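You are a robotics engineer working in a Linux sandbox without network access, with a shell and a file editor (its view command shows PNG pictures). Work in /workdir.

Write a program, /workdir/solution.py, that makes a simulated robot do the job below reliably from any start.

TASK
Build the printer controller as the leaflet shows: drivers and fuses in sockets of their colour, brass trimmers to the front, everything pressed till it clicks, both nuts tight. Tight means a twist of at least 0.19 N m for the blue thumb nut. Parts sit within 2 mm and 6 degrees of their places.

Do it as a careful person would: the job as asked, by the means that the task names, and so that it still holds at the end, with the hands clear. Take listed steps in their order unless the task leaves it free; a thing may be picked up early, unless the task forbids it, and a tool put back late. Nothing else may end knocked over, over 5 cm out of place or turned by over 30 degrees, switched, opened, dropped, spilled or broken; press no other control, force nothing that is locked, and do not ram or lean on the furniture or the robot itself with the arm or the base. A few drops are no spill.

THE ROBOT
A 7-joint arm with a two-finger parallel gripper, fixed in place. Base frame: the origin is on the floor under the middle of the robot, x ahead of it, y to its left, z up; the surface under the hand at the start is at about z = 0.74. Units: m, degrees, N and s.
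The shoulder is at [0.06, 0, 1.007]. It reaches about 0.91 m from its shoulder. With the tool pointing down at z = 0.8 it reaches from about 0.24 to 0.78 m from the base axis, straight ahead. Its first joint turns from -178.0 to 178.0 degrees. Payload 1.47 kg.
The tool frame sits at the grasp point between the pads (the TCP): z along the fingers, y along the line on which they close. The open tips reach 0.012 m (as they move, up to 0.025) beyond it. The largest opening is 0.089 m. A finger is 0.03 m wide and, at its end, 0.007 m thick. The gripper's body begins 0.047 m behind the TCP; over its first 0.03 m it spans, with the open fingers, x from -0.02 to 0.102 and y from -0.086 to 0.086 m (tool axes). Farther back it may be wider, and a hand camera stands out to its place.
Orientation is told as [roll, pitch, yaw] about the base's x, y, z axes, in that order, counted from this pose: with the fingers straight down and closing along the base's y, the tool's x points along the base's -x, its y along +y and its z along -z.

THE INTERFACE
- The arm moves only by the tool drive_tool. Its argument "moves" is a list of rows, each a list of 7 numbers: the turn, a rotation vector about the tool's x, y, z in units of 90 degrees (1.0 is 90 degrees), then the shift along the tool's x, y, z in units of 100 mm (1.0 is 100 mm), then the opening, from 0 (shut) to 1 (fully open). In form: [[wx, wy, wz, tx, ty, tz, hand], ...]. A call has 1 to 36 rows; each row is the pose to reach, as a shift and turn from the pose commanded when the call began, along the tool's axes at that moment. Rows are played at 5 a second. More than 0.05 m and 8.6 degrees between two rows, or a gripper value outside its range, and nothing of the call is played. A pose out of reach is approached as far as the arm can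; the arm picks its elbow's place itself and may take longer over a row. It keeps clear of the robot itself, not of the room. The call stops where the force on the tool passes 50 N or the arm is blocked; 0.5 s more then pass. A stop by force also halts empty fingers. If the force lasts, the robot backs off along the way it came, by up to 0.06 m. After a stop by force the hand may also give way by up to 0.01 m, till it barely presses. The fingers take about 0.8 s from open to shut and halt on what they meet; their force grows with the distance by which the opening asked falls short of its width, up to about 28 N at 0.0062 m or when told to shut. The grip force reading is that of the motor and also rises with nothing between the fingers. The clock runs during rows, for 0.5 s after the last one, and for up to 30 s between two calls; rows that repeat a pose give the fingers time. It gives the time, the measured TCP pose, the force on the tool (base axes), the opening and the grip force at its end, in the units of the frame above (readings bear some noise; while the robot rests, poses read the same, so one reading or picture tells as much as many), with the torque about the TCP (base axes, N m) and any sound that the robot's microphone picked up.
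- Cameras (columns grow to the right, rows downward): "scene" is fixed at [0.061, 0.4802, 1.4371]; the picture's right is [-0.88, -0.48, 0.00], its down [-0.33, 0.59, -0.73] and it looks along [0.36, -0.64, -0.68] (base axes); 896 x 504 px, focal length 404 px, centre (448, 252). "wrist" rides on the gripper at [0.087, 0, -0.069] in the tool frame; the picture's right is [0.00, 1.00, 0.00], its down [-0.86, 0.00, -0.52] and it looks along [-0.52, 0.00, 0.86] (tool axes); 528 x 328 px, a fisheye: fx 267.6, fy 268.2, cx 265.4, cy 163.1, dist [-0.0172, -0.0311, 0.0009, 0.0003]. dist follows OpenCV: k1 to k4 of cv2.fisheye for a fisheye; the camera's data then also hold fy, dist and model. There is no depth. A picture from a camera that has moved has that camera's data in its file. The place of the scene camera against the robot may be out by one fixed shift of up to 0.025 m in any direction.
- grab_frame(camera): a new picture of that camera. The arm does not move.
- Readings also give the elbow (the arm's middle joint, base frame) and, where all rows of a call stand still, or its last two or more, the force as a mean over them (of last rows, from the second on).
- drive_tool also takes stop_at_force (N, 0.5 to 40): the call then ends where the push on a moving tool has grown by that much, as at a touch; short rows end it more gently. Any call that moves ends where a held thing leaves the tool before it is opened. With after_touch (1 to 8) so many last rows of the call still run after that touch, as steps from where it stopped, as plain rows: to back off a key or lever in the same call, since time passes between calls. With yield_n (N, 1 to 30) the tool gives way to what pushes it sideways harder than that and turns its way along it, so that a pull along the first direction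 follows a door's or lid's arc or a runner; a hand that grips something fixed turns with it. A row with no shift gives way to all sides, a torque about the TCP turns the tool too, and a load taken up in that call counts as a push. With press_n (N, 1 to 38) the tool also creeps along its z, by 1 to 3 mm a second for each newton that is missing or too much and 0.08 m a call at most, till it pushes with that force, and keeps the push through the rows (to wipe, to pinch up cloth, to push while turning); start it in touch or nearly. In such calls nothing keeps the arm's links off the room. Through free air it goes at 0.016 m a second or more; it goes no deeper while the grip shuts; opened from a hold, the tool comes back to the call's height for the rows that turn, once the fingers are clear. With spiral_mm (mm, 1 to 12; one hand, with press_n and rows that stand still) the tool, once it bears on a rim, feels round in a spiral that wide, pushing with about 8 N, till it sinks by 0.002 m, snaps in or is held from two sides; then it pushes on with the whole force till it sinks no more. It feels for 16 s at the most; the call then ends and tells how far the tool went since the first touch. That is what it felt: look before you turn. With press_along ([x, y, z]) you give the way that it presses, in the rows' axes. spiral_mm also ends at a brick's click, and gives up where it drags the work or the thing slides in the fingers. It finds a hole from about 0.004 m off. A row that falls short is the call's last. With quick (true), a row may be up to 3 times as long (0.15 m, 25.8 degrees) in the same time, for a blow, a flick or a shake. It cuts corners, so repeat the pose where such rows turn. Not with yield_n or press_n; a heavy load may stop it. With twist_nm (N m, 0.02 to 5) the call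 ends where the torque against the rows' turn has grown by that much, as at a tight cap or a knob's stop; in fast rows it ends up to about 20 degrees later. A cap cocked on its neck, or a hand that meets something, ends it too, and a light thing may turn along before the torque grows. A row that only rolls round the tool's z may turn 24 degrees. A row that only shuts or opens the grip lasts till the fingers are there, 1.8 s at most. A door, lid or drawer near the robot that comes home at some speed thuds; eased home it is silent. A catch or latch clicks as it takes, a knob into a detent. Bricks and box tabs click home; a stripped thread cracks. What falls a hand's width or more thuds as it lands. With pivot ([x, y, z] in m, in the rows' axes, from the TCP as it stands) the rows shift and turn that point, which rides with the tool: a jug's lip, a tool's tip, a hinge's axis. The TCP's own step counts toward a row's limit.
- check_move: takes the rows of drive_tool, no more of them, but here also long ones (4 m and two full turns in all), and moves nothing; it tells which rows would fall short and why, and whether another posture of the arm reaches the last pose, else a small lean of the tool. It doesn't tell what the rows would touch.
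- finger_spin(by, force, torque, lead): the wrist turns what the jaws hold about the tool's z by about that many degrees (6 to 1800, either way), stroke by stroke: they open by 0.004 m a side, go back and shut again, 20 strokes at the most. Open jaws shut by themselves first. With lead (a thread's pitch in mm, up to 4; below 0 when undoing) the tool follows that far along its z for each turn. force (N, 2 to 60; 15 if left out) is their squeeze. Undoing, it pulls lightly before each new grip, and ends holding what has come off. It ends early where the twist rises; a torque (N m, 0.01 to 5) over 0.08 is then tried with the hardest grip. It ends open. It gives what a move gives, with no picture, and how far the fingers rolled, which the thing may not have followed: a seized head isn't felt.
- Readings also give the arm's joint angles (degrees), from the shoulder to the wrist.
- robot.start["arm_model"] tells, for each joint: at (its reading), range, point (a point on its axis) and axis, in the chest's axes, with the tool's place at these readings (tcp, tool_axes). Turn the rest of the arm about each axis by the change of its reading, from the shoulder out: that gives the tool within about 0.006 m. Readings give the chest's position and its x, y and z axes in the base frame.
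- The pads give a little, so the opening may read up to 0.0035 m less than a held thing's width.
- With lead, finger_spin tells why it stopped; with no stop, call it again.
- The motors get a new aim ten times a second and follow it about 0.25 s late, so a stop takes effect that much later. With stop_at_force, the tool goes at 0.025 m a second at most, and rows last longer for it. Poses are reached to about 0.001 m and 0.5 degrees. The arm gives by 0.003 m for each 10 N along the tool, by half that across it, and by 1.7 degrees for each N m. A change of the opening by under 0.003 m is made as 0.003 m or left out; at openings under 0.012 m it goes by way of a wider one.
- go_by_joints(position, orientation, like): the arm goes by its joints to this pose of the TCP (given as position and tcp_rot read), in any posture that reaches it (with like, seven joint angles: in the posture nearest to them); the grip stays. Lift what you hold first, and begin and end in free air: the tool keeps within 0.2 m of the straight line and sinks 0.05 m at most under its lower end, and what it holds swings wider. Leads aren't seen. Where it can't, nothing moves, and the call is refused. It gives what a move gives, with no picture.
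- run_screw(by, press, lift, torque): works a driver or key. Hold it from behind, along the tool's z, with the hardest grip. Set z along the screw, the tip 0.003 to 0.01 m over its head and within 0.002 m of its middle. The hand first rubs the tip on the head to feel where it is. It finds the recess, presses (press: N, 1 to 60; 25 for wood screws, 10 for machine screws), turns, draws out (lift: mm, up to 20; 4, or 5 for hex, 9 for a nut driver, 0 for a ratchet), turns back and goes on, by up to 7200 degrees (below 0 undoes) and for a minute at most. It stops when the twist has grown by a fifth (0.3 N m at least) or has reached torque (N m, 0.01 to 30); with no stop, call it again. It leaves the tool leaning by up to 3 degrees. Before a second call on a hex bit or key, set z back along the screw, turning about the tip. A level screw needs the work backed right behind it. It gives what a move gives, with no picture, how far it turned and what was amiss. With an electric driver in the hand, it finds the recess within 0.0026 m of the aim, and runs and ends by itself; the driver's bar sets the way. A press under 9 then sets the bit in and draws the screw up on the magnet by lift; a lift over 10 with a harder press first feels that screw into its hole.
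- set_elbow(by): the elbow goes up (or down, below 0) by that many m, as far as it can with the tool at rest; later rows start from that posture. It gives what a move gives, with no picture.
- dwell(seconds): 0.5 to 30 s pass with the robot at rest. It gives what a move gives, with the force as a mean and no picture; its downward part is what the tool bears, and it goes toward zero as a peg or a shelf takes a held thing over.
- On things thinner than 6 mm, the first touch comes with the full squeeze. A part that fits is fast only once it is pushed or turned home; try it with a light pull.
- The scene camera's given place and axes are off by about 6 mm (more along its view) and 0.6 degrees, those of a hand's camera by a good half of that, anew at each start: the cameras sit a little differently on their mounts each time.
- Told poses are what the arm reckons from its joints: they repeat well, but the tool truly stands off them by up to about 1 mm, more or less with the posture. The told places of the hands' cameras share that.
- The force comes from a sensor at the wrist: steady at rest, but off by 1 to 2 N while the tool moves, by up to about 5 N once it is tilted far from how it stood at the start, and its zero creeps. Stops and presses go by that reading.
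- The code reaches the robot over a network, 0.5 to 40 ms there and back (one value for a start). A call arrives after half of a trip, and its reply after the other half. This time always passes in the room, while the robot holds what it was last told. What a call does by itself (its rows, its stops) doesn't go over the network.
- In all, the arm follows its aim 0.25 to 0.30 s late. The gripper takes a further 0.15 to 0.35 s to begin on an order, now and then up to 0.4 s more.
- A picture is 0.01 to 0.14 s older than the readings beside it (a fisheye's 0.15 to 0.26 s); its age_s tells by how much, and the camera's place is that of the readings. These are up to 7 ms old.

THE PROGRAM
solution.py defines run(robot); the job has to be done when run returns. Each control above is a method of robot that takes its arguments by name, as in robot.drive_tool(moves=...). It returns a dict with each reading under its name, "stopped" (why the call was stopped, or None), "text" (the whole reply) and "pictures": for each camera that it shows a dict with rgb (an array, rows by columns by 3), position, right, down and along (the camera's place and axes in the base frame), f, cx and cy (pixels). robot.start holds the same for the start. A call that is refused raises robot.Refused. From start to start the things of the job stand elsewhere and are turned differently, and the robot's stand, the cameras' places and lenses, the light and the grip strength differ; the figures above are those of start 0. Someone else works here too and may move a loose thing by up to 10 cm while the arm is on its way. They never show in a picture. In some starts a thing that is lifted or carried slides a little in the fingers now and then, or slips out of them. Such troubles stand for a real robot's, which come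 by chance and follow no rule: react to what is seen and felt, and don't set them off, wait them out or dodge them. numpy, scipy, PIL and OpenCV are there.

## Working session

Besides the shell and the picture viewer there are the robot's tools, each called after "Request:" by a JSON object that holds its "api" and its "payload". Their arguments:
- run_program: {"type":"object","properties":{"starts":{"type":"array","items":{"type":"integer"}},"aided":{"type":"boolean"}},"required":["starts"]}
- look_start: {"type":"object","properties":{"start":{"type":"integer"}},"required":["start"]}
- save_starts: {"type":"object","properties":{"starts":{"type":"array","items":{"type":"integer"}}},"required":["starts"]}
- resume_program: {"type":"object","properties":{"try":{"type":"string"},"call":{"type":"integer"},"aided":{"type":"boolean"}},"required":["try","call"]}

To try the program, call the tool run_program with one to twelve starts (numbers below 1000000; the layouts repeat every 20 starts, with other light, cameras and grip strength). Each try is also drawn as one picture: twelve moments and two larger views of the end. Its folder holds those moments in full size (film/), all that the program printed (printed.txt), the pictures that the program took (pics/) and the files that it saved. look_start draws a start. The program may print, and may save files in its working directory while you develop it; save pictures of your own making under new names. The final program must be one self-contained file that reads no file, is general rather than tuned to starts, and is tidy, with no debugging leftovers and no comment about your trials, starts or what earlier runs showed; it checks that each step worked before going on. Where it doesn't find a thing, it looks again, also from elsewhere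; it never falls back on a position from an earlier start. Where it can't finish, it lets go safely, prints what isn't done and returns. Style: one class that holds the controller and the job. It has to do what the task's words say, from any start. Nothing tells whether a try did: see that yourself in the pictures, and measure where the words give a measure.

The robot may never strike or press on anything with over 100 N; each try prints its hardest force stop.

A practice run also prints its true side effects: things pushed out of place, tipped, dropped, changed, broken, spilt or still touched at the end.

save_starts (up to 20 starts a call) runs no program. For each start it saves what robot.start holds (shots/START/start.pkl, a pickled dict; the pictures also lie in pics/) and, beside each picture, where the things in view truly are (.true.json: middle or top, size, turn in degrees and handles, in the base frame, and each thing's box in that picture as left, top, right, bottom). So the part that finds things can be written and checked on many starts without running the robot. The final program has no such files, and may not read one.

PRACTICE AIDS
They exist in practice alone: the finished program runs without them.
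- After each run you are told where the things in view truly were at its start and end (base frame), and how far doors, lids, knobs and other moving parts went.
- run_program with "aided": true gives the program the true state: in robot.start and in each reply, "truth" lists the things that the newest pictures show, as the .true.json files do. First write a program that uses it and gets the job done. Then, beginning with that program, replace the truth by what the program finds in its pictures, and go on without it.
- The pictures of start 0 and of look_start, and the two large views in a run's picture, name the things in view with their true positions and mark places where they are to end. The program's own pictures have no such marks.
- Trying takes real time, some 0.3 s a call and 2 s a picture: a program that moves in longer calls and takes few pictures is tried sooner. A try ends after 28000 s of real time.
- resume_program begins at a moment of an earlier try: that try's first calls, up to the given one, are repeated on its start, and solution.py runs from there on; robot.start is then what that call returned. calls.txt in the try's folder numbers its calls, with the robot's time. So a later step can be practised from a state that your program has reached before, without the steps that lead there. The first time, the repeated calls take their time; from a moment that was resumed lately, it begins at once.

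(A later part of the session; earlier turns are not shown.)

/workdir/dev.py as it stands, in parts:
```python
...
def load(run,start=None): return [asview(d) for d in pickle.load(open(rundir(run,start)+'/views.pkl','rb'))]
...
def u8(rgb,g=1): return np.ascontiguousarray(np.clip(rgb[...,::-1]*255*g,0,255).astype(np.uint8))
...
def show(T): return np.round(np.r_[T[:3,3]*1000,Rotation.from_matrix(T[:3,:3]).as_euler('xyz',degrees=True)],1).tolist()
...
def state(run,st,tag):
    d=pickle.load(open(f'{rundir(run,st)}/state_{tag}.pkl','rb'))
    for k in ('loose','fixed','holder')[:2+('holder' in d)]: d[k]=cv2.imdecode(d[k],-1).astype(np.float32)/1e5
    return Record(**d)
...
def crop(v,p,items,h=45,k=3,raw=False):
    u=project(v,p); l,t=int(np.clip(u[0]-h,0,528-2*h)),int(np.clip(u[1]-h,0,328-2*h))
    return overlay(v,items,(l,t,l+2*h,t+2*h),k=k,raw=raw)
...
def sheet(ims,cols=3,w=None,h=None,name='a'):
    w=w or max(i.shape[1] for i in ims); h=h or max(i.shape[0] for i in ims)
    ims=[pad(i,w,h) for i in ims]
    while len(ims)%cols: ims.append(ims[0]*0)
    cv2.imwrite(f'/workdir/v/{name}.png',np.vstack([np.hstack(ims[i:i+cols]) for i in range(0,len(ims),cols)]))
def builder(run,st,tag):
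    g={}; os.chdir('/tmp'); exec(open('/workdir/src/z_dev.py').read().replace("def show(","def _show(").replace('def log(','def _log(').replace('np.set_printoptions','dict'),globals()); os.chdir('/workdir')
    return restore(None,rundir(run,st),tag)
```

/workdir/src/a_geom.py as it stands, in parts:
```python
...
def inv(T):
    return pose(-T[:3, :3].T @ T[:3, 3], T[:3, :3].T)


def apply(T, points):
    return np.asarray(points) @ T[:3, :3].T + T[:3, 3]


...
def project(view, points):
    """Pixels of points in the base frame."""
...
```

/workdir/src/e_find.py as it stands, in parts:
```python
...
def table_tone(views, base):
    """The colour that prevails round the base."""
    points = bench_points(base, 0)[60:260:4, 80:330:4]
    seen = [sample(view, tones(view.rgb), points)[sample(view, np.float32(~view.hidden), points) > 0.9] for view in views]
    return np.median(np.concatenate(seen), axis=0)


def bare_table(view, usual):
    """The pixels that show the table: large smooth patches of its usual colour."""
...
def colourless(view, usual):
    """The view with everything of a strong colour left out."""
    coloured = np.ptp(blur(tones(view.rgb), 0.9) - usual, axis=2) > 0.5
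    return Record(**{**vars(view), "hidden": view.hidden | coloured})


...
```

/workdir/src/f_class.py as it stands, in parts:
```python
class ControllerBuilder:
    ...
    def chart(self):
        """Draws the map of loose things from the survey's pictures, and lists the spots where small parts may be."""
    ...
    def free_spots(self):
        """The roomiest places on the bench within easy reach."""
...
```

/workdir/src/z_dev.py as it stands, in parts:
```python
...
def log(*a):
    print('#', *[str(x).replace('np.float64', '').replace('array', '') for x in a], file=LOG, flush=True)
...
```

View /workdir/v/a.png

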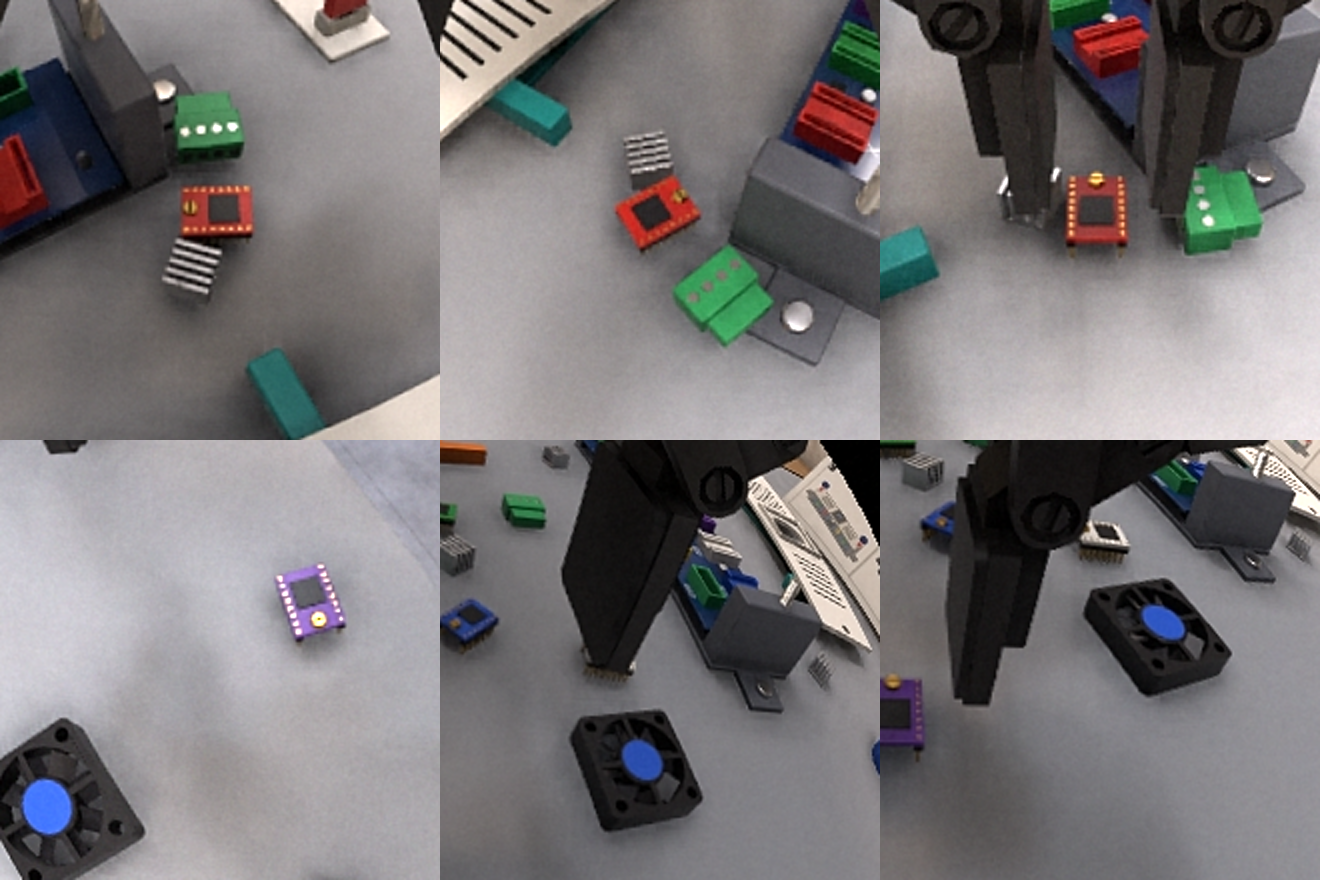

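```bash
cd /workdir; ./nt 028 40 8 200 | head -60
```

```text
==== checkpoint 8 call 1009 real 835 sim 555
ranked heat sink 1.35 [266.8 -246.6]
inspect heat sink [269.1 -248.1 739.6 -0.1 2.1 150.2] 0.87 0.75 True
grip heat sink [0.0 -0.0 28.3 180.0 0.0 90.0] cost 0 w 13.0 gap 23.0 share 0.67 skew 0 -13 direct
hover [268.4 -248.2 739.8 -0.0 0.0 151.3] 0.81 'off' [-0.4 -0.5]
short 0.2
INJECTED drop heat sink at [160.7 65.6 113.4]
TROUBLE heat sink it slipped out of the fingers
ranked heat sink 1.23 [410.9 -216.8]
inspect heat sink [407.6 -211.2 752.2 175.2 13.2 120.0] 0.3 0.64 True
 truth NOT FOUND [-1. -0.2 -0.5] 146.0 90
ranked heat sink 1.03 [410.9 -216.8]
inspect heat sink [407.4 -211.7 752.7 176.9 9.8 123.3] 0.45 0.68 True
 truth [-1.2 0.3 -1. ] 146.0 90
grip heat sink [-0.5 0.2 -16.7 -0.0 0.0 180.0] cost 300 w 13.0 gap 23.0 share 0.67 skew 0 -13 
hover [407.3 -211.6 752.7 176.9 9.8 122.0] 0.62 'off' [-0.1 0. ]
short -0.2
put down [495.4 160.3 752.9 176.9 9.8 -90.5] cost 4265 touch -0.2
inspect heat sink [492.8 156.0 746.3 -76.0 -89.2 -14.1] 0.67 0.88 True
 truth [0.1 0.2 -0.5] -4.0 90
grip heat sink [19.6 -0.0 5.8 -90.0 -0.0 90.0] cost 3000 w 11.6 gap 21.6 share 0.83 skew 0 -13 
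hover [493.7 155.7 746.5 -154.7 -90.0 64.2] 0.38 'off' [0.8 -0.2]
short -0.0
put down [489.3 161.3 746.5 -154.7 -90.0 -25.3] cost 4306 touch 0.2
inspect heat sink [495.0 161.7 752.5 -178.8 6.5 178.0] 0.61 0.89 True
 truth [-0.7 0.5 -0.8] -82.0 90
grip heat sink [-0.2 -0.0 -15.5 -0.0 0.0 180.0] cost 30000 w 13.0 gap 23.0 share 0.72 skew 0 -13 
hover [495.4 161.7 752.5 -178.8 6.5 179.5] 0.72 'off' [0.4 0. ]
short -0.1
put down [266.7 -245.2 752.4 -178.8 6.5 -89.9] cost 15943 touch 0.3
inspect heat sink [266.1 -245.2 752.7 -177.8 -6.6 87.9] 0.55 0.73 True
 truth [0.1 -0.5 -0.9] -13.0 90
grip heat sink [0.3 -0.1 -16.0 -0.0 0.0 90.0] cost 30000 w 13.0 gap 23.0 share 0.67 skew 0 -13 
hover [265.9 -245.8 752.7 -177.8 -6.6 85.7] 0.11 'off' [-0.2 -0.7]
TROUBLE heat sink it is no longer where it was
ranked heat sink 1.35 [266.7 -245.2]
inspect heat sink [265.7 -245.0 752.4 -169.8 -2.6 179.6] 0.4 0.63 True
 truth NOT FOUND [-0.8 -0.4 -0.6] -13.0 90
ranked heat sink 1.15 [266.7 -245.2]
inspect heat sink [265.9 -245.1 752.4 -178.8 -5.9 88.6] 0.61 0.75 True
 truth [0.1 0.2 0.2] -13.0 90
grip heat sink [0.0 -0.0 -14.4 0.0 0.0 90.0] cost 300 w 13.0 gap 23.0 share 0.83 skew 0 -13 
hover [265.0 -245.6 751.6 -180.0 -0.0 89.4] 0.16 'off' [-0.9 -0.4]
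short -0.2
put down [502.8 -250.7 751.6 -180.0 -0.0 75.0] cost 31560 touch -0.2
inspect heat sink [502.9 -251.9 752.6 179.2 -4.8 75.3] 0.74 0.94 True
 truth [0.2 0.5 0.2] -21.0 90
grip heat sink [0.0 -22.4 -14.6 -0.0 60.0 90.0] cost 260 w 13.0 gap 23.0 share 0 skew 0 0 slanted 
hover [502.8 -252.0 751.6 180.0 -0.0 75.7] 0.29 'off' [0. 0.5]
TROUBLE heat sink it is no longer where it was
ranked heat sink 1.35 [502.8 -250.7]
inspect heat sink [504.4 -246.6 745.9 15.5 -88.0 59.2] 0.74 0.95 True
 truth [0.1 0. -0.5] -21.0 90
grip heat sink [19.6 0.0 5.8 -180.0 90.0 0.0] cost 300 w 13.0 gap 23.0 share 0.83 skew 0 -12 
hover [504.5 -246.3 746.5 0.7 -90.0 74.6] 0.66 'off' [0.1 0.1]
short 0.1
put down [508.4 -252.2 746.5 0.7 -90.0 -15.7] cost 33462 touch 0.4
inspect heat sink [501.9 -251.3 752.0 179.4 3.1 -15.0] 0.68 0.93 True
 truth [0.1 0.3 0.2] 75.0 90
grip heat sink [-22.4 0.0 -14.6 0.0 60.0 0.0] cost 260 w 13.0 gap 23.0 share 0 skew 0 0 slanted 
```

```bash
cd /workdir; ./nt 028 50 8 200 | head -95
```

```text
==== checkpoint 8 call 852 real 772 sim 472
ranked heat sink 0.88 [136.8 587.6]
inspect heat sink [121.0 600.3 746.5 168.9 1.2 135.5] 0.38 0.44 True
 truth NOT FOUND [108.2 -69.6 27.3] -45.0 0
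ranked heat sink 0.82 [260.8 361.7]
inspect heat sink [261.9 361.8 738.9 0.1 0.9 111.4] 0.89 0.77 True
grip heat sink [0.0 0.0 28.3 180.0 0.0 0.0] cost 0 w 13.0 gap 23.0 share 0.67 skew 0 -13 direct
hover [262.0 362.0 739.9 -0.0 -0.0 111.5] 0.9 'off' [0.1 0.3]
short -0.9
INJECTED drop heat sink at [119.2 68.3 44.4]
TROUBLE heat sink it slipped out of the fingers
ranked heat sink 0.8 [425.3 397.9]
inspect heat sink [425.1 397.9 740.0 -0.0 -2.3 117.5] 0.7 0.68 True
grip heat sink [-0.0 0.0 28.3 180.0 0.0 0.0] cost 0 w 13.0 gap 23.0 share 0.67 skew 0 -13 direct
hover [425.6 397.0 740.0 0.0 -0.0 117.7] 0.65 'off' [0.3 -0.4]
short -0.3
truth in hand [-0.3 -0.7 0.5] tilt 90 yaw 0
in hand 0.72 7.69 [-0. 0.1 0.1] [0. 0.5 -0.1] gap 0.0
in hand 0.61 6.56 [0.1 0.1 -1.1] [0. -1.1 -0. ] gap 0.0
touched [-0.4 -0.2 -0.1] seat yaw in tool 0
offered [-0.2 -0.4 -0.1]
pressed [0.5 -1.1 -1.7] False
tips touch [0. -0.1 1.3]
pushed [1.2 1.2 1. ] False
TROUBLE heat sink it did not click
ranked heat sink 0.8 [304.6 254.7]
inspect heat sink [304.8 255.2 739.8 -0.6 -2.6 19.1] 0.82 0.75 True
grip heat sink [-0.0 0.0 28.3 180.0 0.0 90.0] cost 75 w 13.0 gap 18.0 share 0.67 skew 0 -13 direct
hover [304.3 255.5 740.0 0.0 -0.0 18.8] 0.86 'off' [-0.1 0.2]
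short 0.5
truth in hand [0.6 0.1 0.9] tilt 0 yaw 0
in hand 0.65 8.97 [-0.4 0.2 0.1] [-0. 2.3 0. ] gap 0.0
in hand 0.65 8.86 [-0. 0.1 -0.6] [-0. 2.5 -0. ] gap 0.0
touched [-0.7 1.2 12.4] seat yaw in tool 90
offered [-0.9 1.7 11.9]
TROUBLE heat sink it did not go into its place
put down [256.5 334.8 740.0 0.0 -0.0 -30.0] cost -1049 touch -0.4
ranked heat sink 1.35 [256.5 334.8]
inspect heat sink [256.4 334.1 738.8 0.1 1.3 150.0] 0.83 0.82 True
grip heat sink [0.0 -0.0 28.3 180.0 0.0 0.0] cost 0 w 13.0 gap 23.0 share 0.67 skew 0 -13 direct
hover [256.2 334.7 740.0 -0.0 -0.0 149.6] 0.87 'off' [-0.4 0. ]
short -0.5
truth in hand [0.7 -0.6 0.1] tilt 1 yaw 180
in hand 0.74 9.39 [0.4 0.1 0. ] [0.1 0.6 -0.2] gap 0.0
in hand 0.4 5.1 [0.2 0. -3. ] [0. 0.6 -0. ] gap 0.0
touched [0.2 -0.7 12.9] seat yaw in tool 0
offered [0.6 -2.1 12.5]
TROUBLE heat sink it did not go into its place
put down [256.5 334.8 740.0 -0.0 -0.0 60.0] cost -1049 touch -0.0
ranked heat sink 1.35 [256.5 334.8]
inspect heat sink [256.9 334.6 739.4 -0.5 -0.5 59.9] 0.83 0.78 True
grip heat sink [-0.0 0.0 28.3 180.0 0.0 0.0] cost 0 w 13.0 gap 23.0 share 0.67 skew 0 -13 direct
hover [257.1 336.2 739.9 0.0 -0.0 59.5] 0.65 'off' [0. 1.6]
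short 0.2
truth in hand [1.4 -0.6 0.2] tilt 0 yaw 179
in hand 0.65 8.41 [-0. 0.1 0. ] [0. 1.1 -0.1] gap 0.0
in hand 0.22 1.32 [0. -0.1 -9.2] [-0. -0.3 0. ] gap 0.0
touched [0.1 -0.2 12.9] seat yaw in tool 0
offered [0.3 -1.5 12.4]
TROUBLE heat sink it did not go into its place
put down [256.5 334.8 740.0 0.0 -0.0 60.0] cost -1049 touch -0.1
ranked heat sink 1.35 [256.5 334.8]
inspect heat sink [255.8 334.1 739.4 -0.3 -1.2 60.0] 0.85 0.77 True
grip heat sink [0.0 0.0 28.3 180.0 0.0 0.0] cost 0 w 13.0 gap 23.0 share 0.67 skew 0 -13 direct
hover [256.4 335.1 739.9 -0.0 0.0 58.7] 0.64 'off' [0.5 1.1]
short -0.4
truth in hand [1.4 -1.3 -0. ] tilt 0 yaw 180
in hand 0.77 11.41 [1. -0.1 -0. ] [0. 1.1 -0.1] gap 0.0
in hand 0.27 3.04 [0.1 -0.1 -4.7] [0. -1.5 -0. ] gap 0.0
touched [0.4 -1.2 12.9] seat yaw in tool 0
offered [0.7 -1.5 12.5]
TROUBLE heat sink it did not go into its place
put down [256.5 334.8 740.0 -0.0 0.0 60.0] cost -1049 touch -0.1
FAILED heat sink
==== checkpoint 12 call 1193 real 1036 sim 680
ranked yellow fuse 0.8 [105.7 575.2]
inspect yellow fuse [106.9 574.9 744.7 -1.7 -0.2 134.7] 0.47 0.85 True
grip yellow fuse [0.0 0.0 35.0 180.0 0.0 0.0] cost 0 w 5.0 gap 15.0 share 0.67 skew 0 -19 direct
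hover [106.7 574.3 745.0 -0.0 -0.0 134.8] 0.36 'off' [0.2 -0.2]
short -0.5
INJECTED drop yellow fuse at [37.5 -60. 62.5]
TROUBLE yellow fuse it slipped out of the fingers
ranked yellow fuse 1.2 [237.5 411.6]
inspect yellow fuse [239.2 409.6 741.4 88.5 0.5 135.1] 0.86 0.83 True
 truth [0.2 -0.4 0.6] -45.0 90
grip yellow fuse [-0.0 23.7 9.5 90.0 -90.0 0.0] cost 300 w 18.8 gap 28.8 share 0.63 skew 0 -12 
hover [239.5 409.3 742.4 90.0 0.0 134.4] 0.78 'off' [0.4 -0.3]
short -0.0
put down [281.6 258.8 742.5 90.0 0.0 -135.0] cost -863 touch -0.0
inspect yellow fuse [282.2 258.4 741.4 89.0 -0.5 -135.2] 0.88 0.95 True
 truth [-0.5 -0.4 0.6] 45.0 90
grip yellow fuse [0.0 23.7 26.9 180.0 30.0 90.0] cost 0 w 18.8 gap 28.8 share 0 skew 0 0 slanted direct
hover [281.2 258.6 742.4 90.0 -0.0 -135.7] 0.83 'off' [-1. -0.]
slant touch -1.0353215831855866
short -0.1
```

```bash
cd /workdir; cat > t.py <<'E'
from dev import *
def sinks(v): return [t for t in v.truth or [] if isinstance(t,dict) and 'heat sink' in t.get('name','') and t.get('tilt',0)>30]
ims=[]
for st in (40,50):
    vs=[v for v in load('028',st) if v.step in (range(2,8)) and 'close' in v.name]
    for v in vs:
        t=[t for t in sinks(v) if np.linalg.norm(np.array(t['centre'])-v.camera[:3,3])<0.27]
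        if t and 60<project(v,np.array(t[0]['centre']))[0]<470:
            ims.append(crop(v,np.array(t[0]['centre']),[],h=26,k=4,raw=True)); print(st,v.number,t[0]['centre'],t[0]['yaw'],t[0]['tilt'])
sheet(ims[:24],6)
E
python t.py | head -30
```

```text
40 160 [0.407, -0.212, 0.746] 146.0 90
40 161 [0.407, -0.212, 0.746] 146.0 90
40 162 [0.407, -0.212, 0.746] 146.0 90
40 163 [0.407, -0.212, 0.746] 146.0 90
40 165 [0.493, 0.162, 0.746] -4.0 90
40 166 [0.493, 0.162, 0.746] -4.0 90
40 168 [0.495, 0.162, 0.746] -82.0 90
40 169 [0.495, 0.162, 0.746] -82.0 90
40 171 [0.266, -0.245, 0.746] -13.0 90
40 172 [0.266, -0.245, 0.746] -13.0 90
40 174 [0.266, -0.245, 0.746] -13.0 90
40 175 [0.266, -0.245, 0.746] -13.0 90
40 176 [0.266, -0.245, 0.746] -13.0 90
40 177 [0.266, -0.245, 0.746] -13.0 90
40 179 [0.503, -0.252, 0.746] -21.0 90
40 180 [0.503, -0.252, 0.746] -21.0 90
40 182 [0.503, -0.252, 0.746] -21.0 90
40 183 [0.503, -0.252, 0.746] -21.0 90
40 185 [0.502, -0.251, 0.746] 75.0 90
40 186 [0.502, -0.251, 0.746] 75.0 90
40 191 [0.449, -0.252, 0.746] -90.0 180
40 192 [0.449, -0.252, 0.746] -90.0 180
40 194 [0.466, -0.2, 0.746] -76.0 90
40 195 [0.466, -0.2, 0.746] -76.0 90
40 197 [0.591, 0.18, 0.746] -75.0 90
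40 198 [0.591, 0.18, 0.746] -75.0 90
50 148 [0.425, 0.397, 0.746] 118.0 90
50 149 [0.425, 0.397, 0.746] 118.0 90
50 152 [0.294, 0.471, 0.773] 135.0 90
50 156 [0.293, 0.47, 0.773] 134.0 90
```

View /workdir/v/a.png

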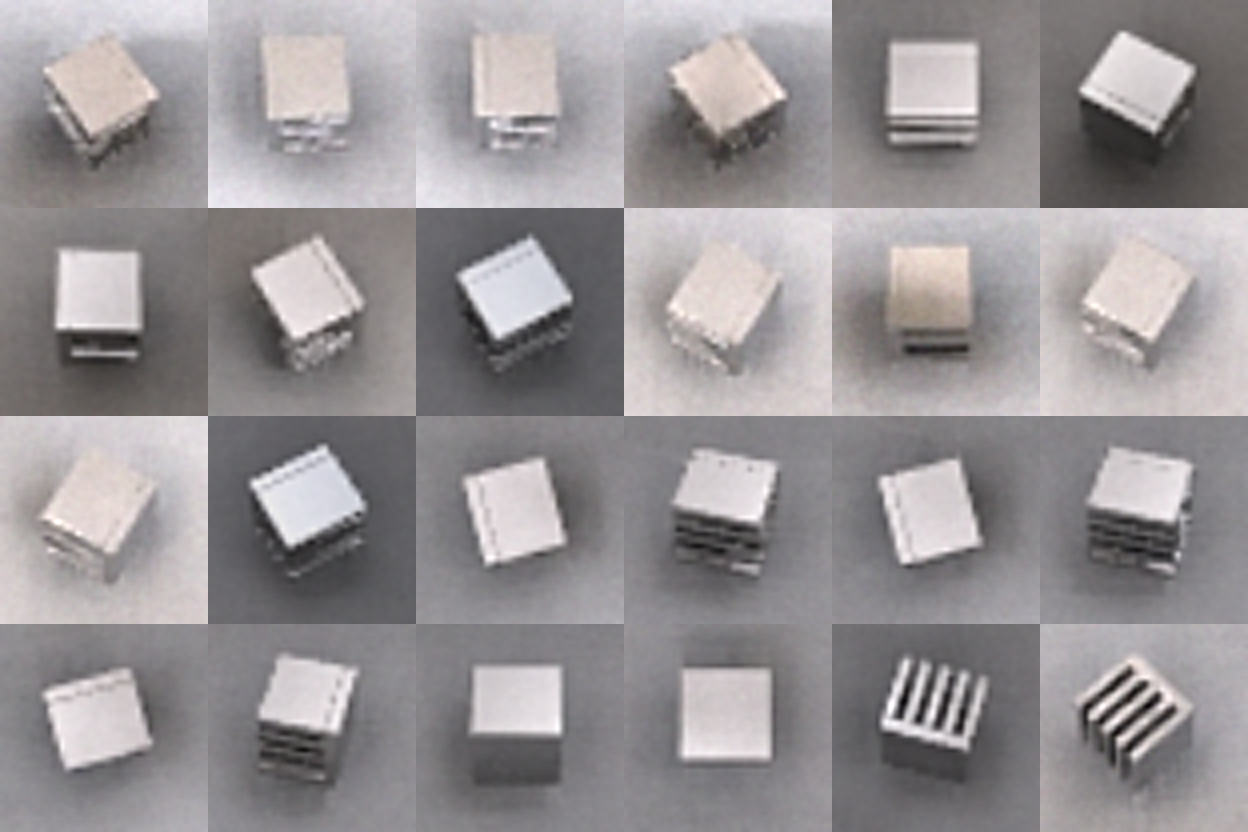

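```bash
cd /workdir; ./nt 028 50 12 170 | sed -n 18,75p
```

```text
grip yellow fuse [0.0 23.7 26.9 180.0 30.0 90.0] cost 0 w 18.8 gap 28.8 share 0 skew 0 0 slanted direct
hover [281.2 258.6 742.4 90.0 -0.0 -135.7] 0.83 'off' [-1. -0.]
slant touch -1.0353215831855866
short -0.1
truth in hand [0.2 -0.4 0.4] tilt 1 yaw 179
in hand 0.63 8.24 [-0.8 0.1 0.1] [-0. -1.4 -0. ] gap 0.0
in hand 0.42 5.41 [0.1 0. -1.3] [-0. -3.6 0. ] gap 0.0
touched [-0.1 0.5 5.3] seat yaw in tool 90
offered [0.1 -0.6 5.1]
spiralled [-0.3 -2.2 -1.6]
pressed [-0.3 -2.2 -1.6] False
TROUBLE yellow fuse nothing was felt at its place
ranked yellow fuse 0.8 [310.9 410.0]
inspect yellow fuse [295.8 419.5 744.7 -0.8 0.7 134.5] 0.49 0.63 True
 truth [8.8 7.9 8.5] -45.0 57
grip yellow fuse [8.0 -0.0 45.7 180.0 0.0 0.0] cost 2999639 w 5.0 gap 10.0 share 0.0 skew 0 -19 
hover [294.6 420.5 740.0 -0.0 -0.0 135.6] 0.12 'off' [-0.6 1.4]
TROUBLE yellow fuse it is no longer where it was
ranked yellow fuse 0.8 [310.9 410.0]
inspect yellow fuse [295.4 419.7 743.1 -1.1 0.1 134.1] 0.46 0.66 True
 truth [9. 7.7 8.5] -45.0 57
grip yellow fuse [8.0 -0.0 45.7 180.0 0.0 0.0] cost 2999639 w 5.0 gap 10.0 share 0.0 skew 0 -19 
hover [297.1 418.9 740.0 -0.0 -0.0 134.2] 0.13 'off' [2.1 -0.4]
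short 0.1
TROUBLE yellow fuse the grip missed it
ranked yellow fuse 0.8 [310.9 410.0]
inspect yellow fuse [295.4 419.9 744.1 -0.7 0.2 134.1] 0.5 0.64 True
 truth [9.1 7.5 8.5] -45.0 58
grip yellow fuse [12.0 -0.0 47.0 180.0 0.0 0.0] cost 2999641 w 5.0 gap 15.0 share 0.0 skew 0 -19 
hover [294.5 419.9 740.0 -0.0 -0.0 134.1] 0.19 'off' [-0.3 0.4]
short -0.0
TROUBLE yellow fuse the grip missed it
ranked yellow fuse 0.8 [310.9 410.0]
inspect yellow fuse [295.7 419.5 744.0 -0.7 0.6 134.3] 0.5 0.62 True
 truth [8.7 6.9 8.5] -45.0 58
grip yellow fuse [5.2 -0.0 47.4 180.0 12.0 0.0] cost 2999647 w 5.0 gap 10.0 share 0.0 skew 0 -19 
hover [294.7 420.3 740.0 -0.0 -0.0 135.3] 0.11 'off' [-0.6 1.2]
short 0.3
TROUBLE yellow fuse the grip missed it
FAILED yellow fuse
==== checkpoint 13 call 1489 real 1398 sim 861
ranked radio module 0.96 [515.8 438.5]
inspect radio module [516.1 437.9 739.4 -1.6 -0.3 137.2] 0.79 0.87 True
grip radio module [-0.0 10.8 28.9 -180.0 -48.0 -90.0] cost 2301 w 15.2 gap 25.2 share 0.3 skew 0 -20 
hover [515.7 437.7 740.0 -0.0 0.0 137.2] 0.87 'off' [-0.3 0.1]
short 0.0
put down [315.9 300.8 740.0 -0.0 0.0 135.0] cost -1030 touch -0.1
inspect radio module [316.7 300.1 739.3 0.2 1.8 134.8] 0.78 0.85 True
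grip radio module [-0.0 -0.0 30.9 180.0 0.0 0.0] cost 777 w 20.3 gap 30.3 share 0.39 skew 0 -15 direct
hover [316.7 300.2 739.9 0.0 0.0 135.1] 0.9 'off' [0.5 -0.4]
short 0.2
INJECTED drop radio module at [79.5 -70.5 83.9]
TROUBLE radio module it slipped out of the fingers
ranked radio module 1.05 [303.7 353.5]
inspect radio module [304.1 353.2 739.3 0.2 -0.8 92.4] 0.81 0.78 True
grip radio module [-4.0 -0.0 30.9 180.0 0.0 0.0] cost 1449 w 20.3 gap 25.3 share 0.39 skew 0 -15 direct
hover [304.5 353.3 740.0 0.0 0.0 92.3] 0.92 'off' [0.1 0.1]
short -0.5
```

```bash
cd /workdir; ./nt 028 40 12 150 | grep -v "^short\|^hover" | head -48
```

```text
==== checkpoint 12 call 1508 real 1307 sim 849
ranked yellow fuse 0.87 [381.1 180.3]
truth in hand [61.8 109.4 -61.7] tilt 0 yaw -11
truth in hand [-115.6 81.9 -65.6] tilt 0 yaw 79
inspect yellow fuse [381.5 180.4 745.8 -2.0 -0.1 89.7] 0.42 0.79 True
grip yellow fuse [0.0 0.0 35.0 180.0 0.0 0.0] cost 0 w 5.0 gap 15.0 share 0.67 skew 0 -19 direct
truth in hand [129.7 -16.5 -35.8] tilt 0 yaw -71
TROUBLE yellow fuse it slipped out of the fingers
ranked yellow fuse 1.0 [381.1 180.4]
inspect yellow fuse [381.4 180.3 745.4 -2.1 0.2 90.1] 0.49 0.79 True
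grip yellow fuse [0.0 0.0 35.0 180.0 0.0 0.0] cost 75 w 5.0 gap 10.0 share 0.67 skew 0 -19 direct
INJECTED drop yellow fuse at [-140.3 -28.8 82.5]
TROUBLE yellow fuse it slipped out of the fingers
ranked yellow fuse 1.22 [400.0 116.4]
inspect yellow fuse [375.0 118.7 741.7 88.0 -0.8 82.2] 0.82 0.89 True
 truth [0.6 -0.4 0.6] -98.0 90
grip yellow fuse [0.0 23.7 5.5 90.0 -90.0 0.0] cost 332 w 18.8 gap 28.8 share 0.64 skew 0 -12 
put down [485.6 161.3 742.5 90.0 -0.0 90.0] cost 14475 touch 0.3
inspect yellow fuse [485.2 160.5 741.9 88.7 0.0 90.1] 0.84 0.9 True
 truth [0.3 -0.5 0.5] -90.0 90
grip yellow fuse [-0.0 23.7 9.5 90.0 -90.0 0.0] cost 3000 w 18.8 gap 28.8 share 0.64 skew 0 -12 
put down [485.6 161.3 742.5 90.0 -0.0 90.0] cost 14475 touch -0.3
inspect yellow fuse [485.7 161.5 742.2 88.8 0.1 89.9] 0.87 0.89 True
 truth [0.8 -0.4 0.5] -90.0 90
grip yellow fuse [-0.0 23.6 9.5 90.0 -90.0 0.0] cost 30000 w 18.8 gap 28.8 share 0.65 skew 0 -12 
put down [485.6 161.3 742.5 90.0 0.0 90.0] cost 14475 touch 0.3
inspect yellow fuse [486.2 161.5 742.1 88.2 -0.5 89.9] 0.88 0.89 True
 truth [0.4 -0.5 0.5] -90.0 90
grip yellow fuse [0.0 23.6 9.5 90.0 -90.0 0.0] cost 30000 w 18.8 gap 28.8 share 0.65 skew 0 -12 
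put down [485.6 161.3 742.5 90.0 -0.0 90.0] cost 14475 touch -0.1
inspect yellow fuse [485.8 161.8 741.8 88.3 -0.4 90.2] 0.85 0.89 True
 truth [0.7 0.1 0.5] -90.0 90
grip yellow fuse [0.0 23.6 9.5 90.0 -90.0 0.0] cost 30000 w 18.8 gap 28.8 share 0.64 skew 0 -12 
put down [485.6 161.3 742.5 90.0 -0.0 90.0] cost 14475 touch -0.2
inspect yellow fuse [485.5 161.0 742.2 88.3 0.3 90.5] 0.84 0.89 True
 truth [0. -0. 0.5] -90.0 90
grip yellow fuse [-0.0 23.6 9.5 90.0 -90.0 0.0] cost 30000 w 18.8 gap 28.8 share 0.66 skew 0 -12 
put down [485.6 161.3 742.5 90.0 -0.0 90.0] cost 14475 touch -0.5
inspect yellow fuse [484.9 160.5 742.0 88.1 -0.6 90.4] 0.85 0.89 True
 truth [0.6 -0.6 0.5] -90.0 90
grip yellow fuse [0.0 23.6 9.5 90.0 -90.0 0.0] cost 30000 w 18.8 gap 28.8 share 0.65 skew 0 -12 
put down [485.6 161.3 742.5 90.0 -0.0 90.0] cost 14475 touch 0.2
inspect yellow fuse [485.7 162.3 741.9 88.1 -0.7 89.5] 0.88 0.89 True
 truth [0.8 -0.2 0.5] -91.0 90
grip yellow fuse [0.0 23.6 9.5 90.0 -90.0 0.0] cost 30000 w 18.8 gap 28.8 share 0.65 skew 0 -12 
put down [485.6 161.3 742.5 90.0 -0.0 90.0] cost 14475 touch 0.1
inspect yellow fuse [484.9 161.7 741.9 88.5 0.1 90.0] 0.87 0.88 True
 truth [0.6 -0.7 0.5] -90.0 90
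```

```bash
cd /workdir; cat > t.py <<'E'
import glob,re
for f in sorted(glob.glob('runs/02[3-8]_start*/log.txt')):
    L=[l.strip() for l in open(f) if l.startswith('#')]
    part=None
    for i,l in enumerate(L):
        if l.startswith('# grip'): part=l; 
        if l.startswith('# touched') and 'fuse' in part:
            out=[x for x in L[i:i+7] if re.match('# (touched|offered|spiralled|pressed|tips|pushed)',x)]
            th=[x for x in L[max(i-4,0):i] if 'truth in hand' in x]
            print(f[5:16],'SL' if 'slanted' in part else 'up',re.search(r' w (\S+)',part)[1],re.sub(r'\s+',' ',' '.join(x[2:5]+x[x.find('['):x.find(']')+1]+('C' if 'True' in x else '') for x in out)), th[0][15:50] if th else '')
E
python t.py
```

```text
027_start21 up 5.0 tou[ 0.1 -0.2 4.9] off[-0. -0.4 4.1] spi[-0.7 1.9 1.2] pre[-1.9 1.8 -2.2]C  [-0.2  0.5  0.6] tilt 0 yaw 180
027_start21 up 5.0 tou[-0.2 0.4 4.6] off[-0.3 0.4 3.8] spi[-1.9 0.1 -1.9] pre[-1.9 0.1 -1.9]C  [-0.4 -1.2  0.9] tilt 0 yaw 180
027_start22 up 5.0 tou[-0.4 -0. 4.3] off[-0.4 -0. 3.9] spi[-0.7 0.7 1.4] pre[-0.4 0.2 -2.7]C  [-0.1  0.2  1. ] tilt 0 yaw -180
027_start22 up 5.0 tou[-0.5 -0. 5.1] off[-0.3 -0. 3.8] spi[1. 1.1 1.8] pre[ 1.1 0.7 -2. ]C  [-0.1  0.3  0.3] tilt 0 yaw -180
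027_start25 up 5.0 tou[-0.2 0.3 5. ] off[-0. 0.3 4.2] spi[-1.5 0.9 -1.8] pre[-1.5 0.9 -1.8]C  [-0.8  0.4  0.2] tilt 0 yaw 180
027_start25 up 5.0 tou[0.2 0.1 6.6] off[ 0.3 -0.1 5.8] spi[-0.6 0.1 3. ] pre[-1.3 -0. -0.6]C  [-0.3  0.6 -1.8] tilt 0 yaw -180
027_start28 up 5.0 tou[ 0.6 -0. 5. ] off[ 0.6 -0.5 4.7] spi[-0.1 -0.6 1.4] pre[ 0. -0.6 -2.2]C  [ 0.2 -0.5  0.2] tilt 0 yaw 180
027_start28 up 5.0 tou[ 0.3 -0.1 4.5] off[0.3 0.1 3.6] spi[ 0.9 -0.1 1. ] pre[-0. 0.2 -2.2]C  [0.4 0.3 1.3] tilt 1 yaw 180
027_start29 up 5.0 tou[0. 0.4 6. ] off[0.1 0. 4. ] spi[-0.5 1. 1.9] pre[-0.7 0.5 -2.2]C  [0.1 0.6 0.8] tilt 0 yaw -180
027_start29 SL 18.8 tou[ 0.5 -0. 5.2] off[0.7 0.1 4.4] spi[2.4 1.6 0.8] pre[ 2.3 0.8 -5.9]C  [-1.3  0.5 -0.3] tilt 0 yaw 0
027_start32 up 5.0 tou[0.3 0.1 4.5] off[0.5 0.1 3.5] spi[0.5 0.3 1.5] pre[ 0.8 0.1 -2.5]C  [ 1.7 -0.6  0.7] tilt 1 yaw 180
027_start32 up 5.0 tou[-0. 0.3 4.7] off[0.1 0.3 3.9] spi[ 1.7 -0.4 -1.8] pre[ 1.7 -0.4 -1.8]C  [ 1.2 -0.   0.4] tilt 0 yaw 180
028_start43 SL 18.8 tou[-0.4 0.6 8.9] off[-0.2 0.6 7.8] spi[ 1.7 -1.5 4.3] pre[ 1.3 -1.4 0.8]C  [-1.2  0.2  0.2] tilt 0 yaw -180
028_start50 SL 18.8 tou[-0.1 0.5 5.3] off[ 0.1 -0.6 5.1] spi[-0.3 -2.2 -1.6] pre[-0.3 -2.2 -1.6]  [ 0.2 -0.4  0.4] tilt 1 yaw 179
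028_start55 SL 18.8 tou[-0. -0.4 5.2] off[ 0.2 -0.4 3.8] spi[-0.1 -0.9 0.7] pre[ 0. -1.4 -3.5]C  [-0.4 -0.7  0.7] tilt 1 yaw 0
```

```bash
cd /workdir; cat > t.py <<'E'
from dev import *
ims=[]
for tag in (0,3,6,8,12):
    s=state('028',40,tag)
    im=cv2.applyColorMap(np.uint8(np.clip(np.maximum(s.loose,s.fixed)/0.06,0,1)*255),cv2.COLORMAP_TURBO)[::-1]
    ims.append(np.ascontiguousarray(im))
sheet(ims,3)
E
python t.py
```

```text
(no output)
```

View /workdir/v/a.png

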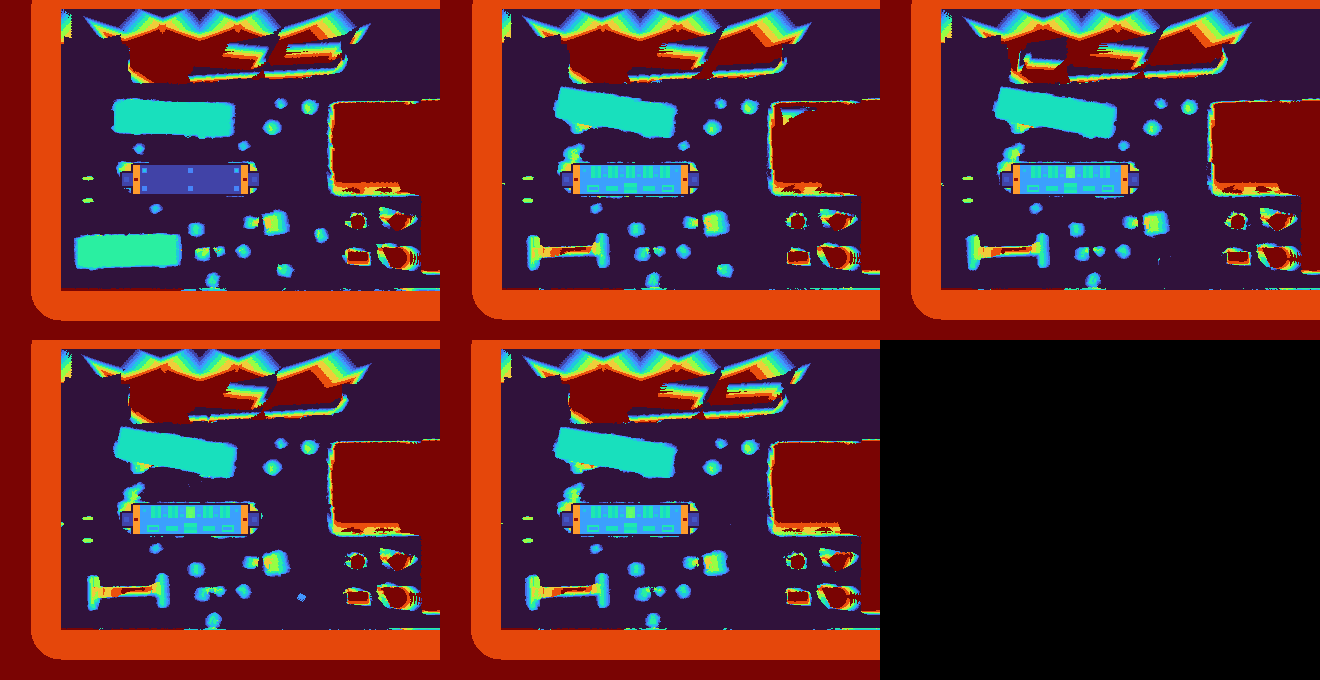

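```bash
cd /workdir; cat > t.py <<'E'
from dev import *
V=load('028',40); last=None
for v in V:
    c=[t for t in v.truth or [] if isinstance(t,dict) and 'cover' in t.get('name','')]
    if c:
        k=(tuple(c[0]['centre']),c[0]['yaw'])
        if k!=last: print(v.number,v.name[:50],k,show(v.tool))
        last=k
S=[v for v in V if 'survey' in v.name][-15:]
print([v.number for v in S])
b=builder('028',40,12); b.views=S; b.usual=table_tone(S,b.base)
for view in S: view.bare, view.pale = bare_table(view, b.usual), colourless(view, b.usual)
b.chart()
im=np.ascontiguousarray(cv2.applyColorMap(np.uint8(np.clip(np.maximum(b.loose,b.fixed)/0.06,0,1)*255),cv2.COLORMAP_TURBO)[::-1])
print([(np.round(apply(inv(b.base),p)[:2]*1000),round(m,3)) for p,m in b.free_spots()])
sheet([im,u8(S[7].rgb),u8(S[2].rgb)],3)
E
python t.py; grep -n "picture 3[0-9] \|picture 5[0-9] " runs/028_start40/log.txt | head -3
```

```text
0 go_see<find_base<prepare<dev_run<drop_run ((0.545, 0.011, 0.756), -92.0) [491.3, -140.4, 1089.8, 179.9, -25.0, -18.0]
52 check_hold<offer<insert<fit_part<body ((0.556, 0.006, 0.756), -100.0) [483.0, 39.0, 805.5, 179.8, 0.5, -89.9]
[221, 222, 223, 224, 225, 226, 227, 228, 229, 230, 231, 232, 233, 234, 235]
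[(array([192.,   0.]), np.float64(0.051)), (array([-186.,   72.]), np.float64(0.051)), (array([198.,  40.]), np.float64(0.051)), (array([-204.,  108.]), np.float64(0.05)), (array([250., -74.]), np.float64(0.05)), (array([ 222., -156.]), np.float64(0.05)), (array([ 252., -114.]), np.float64(0.049)), (array([224., -26.]), np.float64(0.049))]
105:187 picture 30 look_again<take<fetch
118:205 picture 31 close_views<inspect<_logged_inspect
120:210 picture 32 close_views<inspect<_logged_inspect
```

View /workdir/v/a.png

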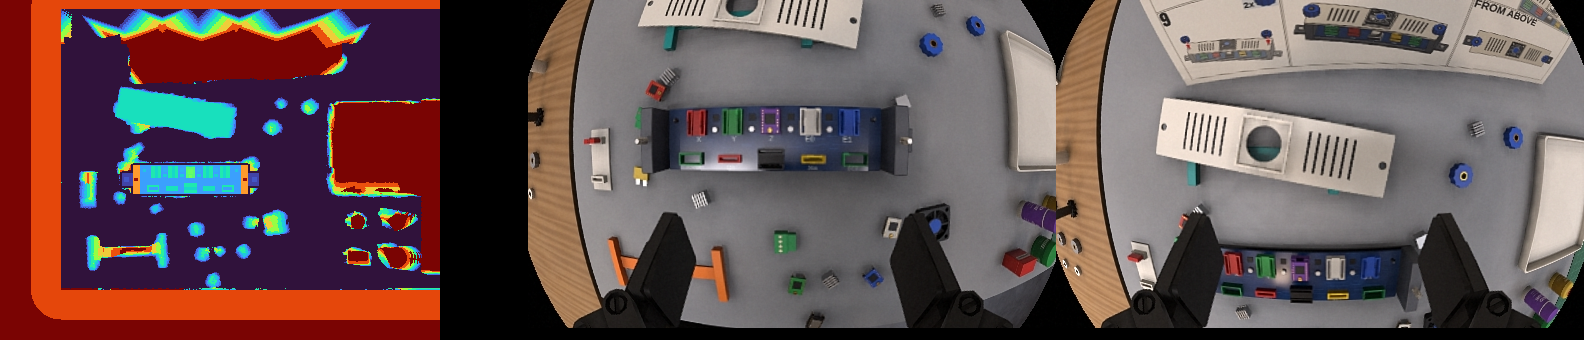

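```bash
cd /workdir; grep -n "no way there" runs/028_start40/log.txt; awk '/no way there/{f=NR} {a[NR]=$0} END{for(i=f-22;i<=f+12;i++)print substr(a[i],1,210)}' runs/028_start40/log.txt; grep -c "^# mend " runs/02[78]*/log.txt; grep -c "travel failed" runs/02[78]*/log.txt
```

```text
973:# TROUBLE heat sink it found no way there; nothing moved
1482 _dropping_play<follow 13 602.3 172.9 828.4 [-0.1, -0.2, -30.0] F [1.2, -0.3, 0.2] g 88.7 q7 -133
1484 picture 198 close_views<inspect<_logged_inspect
# inspect heat sink ([596.3, 181.4, 746.2, 89.4, -1.4, -74.5], (0.8), 0.72, True)
#   truth  [ 0.3 -0.  -0.4] -75.0 90
# grip heat sink [0.0, 19.7, 27.5, 180.0, 30.0, 90.0] cost 0 w 13.0 gap 23.0 share 0 skew 0 0 slanted 
1487 _dropping_play<follow 22 569.6 173.4 833.3 [-0.2, 59.7, -164.5] F [1.6, -0.3, 0.0] g 22.8 q7 -18
1488 _dropping_play<follow 1 569.7 174.1 790.1 [0.0, 59.8, -164.3] F [1.4, -0.3, -0.1] g 22.8 q7 -21
1490 picture 199 look_again<take<fetch
# hover ([596.1, 181.4, 746.4, 90.0, -0.0, -74.4], (0.82), 'off', ([-0.2, -0.2]))
1491 _dropping_play<creep 9 5 569.8 174.3 769.6 [0.0, 60.2, -164.3] F [1.7, 0.0, 0.2] g 22.8 q7 -21
1492 _dropping_play<creep 10 3 569.5 174.2 765.6 [0.0, 60.2, -164.4] F [1.6, 0.4, 1.3] g 22.8 q7 -21 stopped in row 10: TOUCH
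# slant touch -0.5719703697931156
1494 _dropping_play<follow 1 569.6 174.3 765.7 [0.0, 59.7, -164.4] F [1.8, 0.3, 0.6] g 22.8 q7 -21
# short -0.5
1497 _dropping_play<set_gap 3 569.5 174.1 765.7 [0.0, 59.7, -164.3] F [1.7, 0.2, 0.1] g 12.8 q7 -21
1498 _dropping_play<follow 5 569.9 174.1 777.9 [0.0, 59.8, -164.3] F [1.3, 0.4, 0.0] g 12.8 q7 -20
1501 _dropping_play<follow 22 466.4 -204.5 810.6 [18.9, -14.0, -155.5] F [1.0, -0.4, -0.4] g 12.8 q7 -174
1502 _dropping_play<follow 7 411.3 -240.6 806.6 [9.8, -23.6, -153.4] F [1.4, -0.5, 0.1] g 12.8 q7 -175 out of reach, approached as far as the arm can: row 4 (row 4: joint 6, 7 at its end (1 is at the shoulder);
# travel failed False
1503 check mend_posture<travel row 2, 3, 4, 5, 6 (row 2: joint 6, 7 at its end (1 is at the shoulder); short by 0.02 m and 1.0 degrees; another
1504 _dropping_play<follow 3 410.6 -239.6 817.7 [10.3, -23.7, -154.1] F [1.3, -0.4, -0.2] g 12.8 q7 -175 out of reach, approached as far as the arm can: row 1 (row 1: joint 6, 7 at its end (1 is at the shoulder
# mend [ -66.   69.   74.  104.  100.  -95. -175.]
# TROUBLE heat sink it found no way there; nothing moved
1507 _dropping_play<follow 4 409.8 -237.7 831.4 [10.4, -23.6, -154.1] F [1.0, -0.5, -0.1] g 12.8 q7 -175 out of reach, approached as far as the arm can: row 3 (row 3: joint 6, 7 at its end (1 is at the shoulder
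# FAILED heat sink
# ==== checkpoint 12 call 1508 real 1307 sim 849
# ranked yellow fuse 0.87 [381.1, 180.3]
1509 check mend_posture<close_views row 2, 3, 4, 5, 6 (row 2: joint 6, 7 at its end (1 is at the shoulder); short by 0.022 m and 0.0 degrees; anothe
1510 _dropping_play<follow 3 408.5 -236.7 841.9 [11.2, -23.2, -154.6] F [1.2, -0.6, -0.2] g 88.7 q7 -175 out of reach, approached as far as the arm can: row 1 (row 1: joint 6, 7 at its end (1 is at the shoulder
# mend [ -67.   65.   76.  106.  103.  -95. -175.]
1511 mend_posture<close_views go_by_joints [0.40738484470227704, -0.23605882671735628, 0.96] [np.float64(-34.19732933991189), -15, 0, 130, 0, 60, np.float64(-62.27572513840846)] [0, 0, np.float64(-151.921604201
# mended [-30.  -9.  -4. 128.  -1.  61. -62.] ((0.0007604615716001979), (0.21481595606802423))
1515 _dropping_play<follow 14 369.4 173.9 836.4 [0.1, -0.2, -150.0] F [1.1, -0.3, 0.2] g 88.7 q7 -7
1517 picture 200 close_views<inspect<_logged_inspect
# truth in hand [ 61.8 109.4 -61.7] tilt 0 yaw -11
runs/027_start21/log.txt:6
runs/027_start22/log.txt:16
runs/027_start25/log.txt:1
runs/027_start28/log.txt:5
runs/027_start29/log.txt:5
runs/027_start32/log.txt:1
runs/028_start40/log.txt:15
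runs/028_start43/log.txt:11
runs/028_start50/log.txt:6
runs/028_start55/log.txt:9
runs/027_start21/log.txt:0
runs/027_start22/log.txt:1
runs/027_start25/log.txt:0
runs/027_start28/log.txt:0
runs/027_start29/log.txt:0
runs/027_start32/log.txt:0
runs/028_start40/log.txt:1
runs/028_start43/log.txt:0
runs/028_start50/log.txt:0
runs/028_start55/log.txt:0
```

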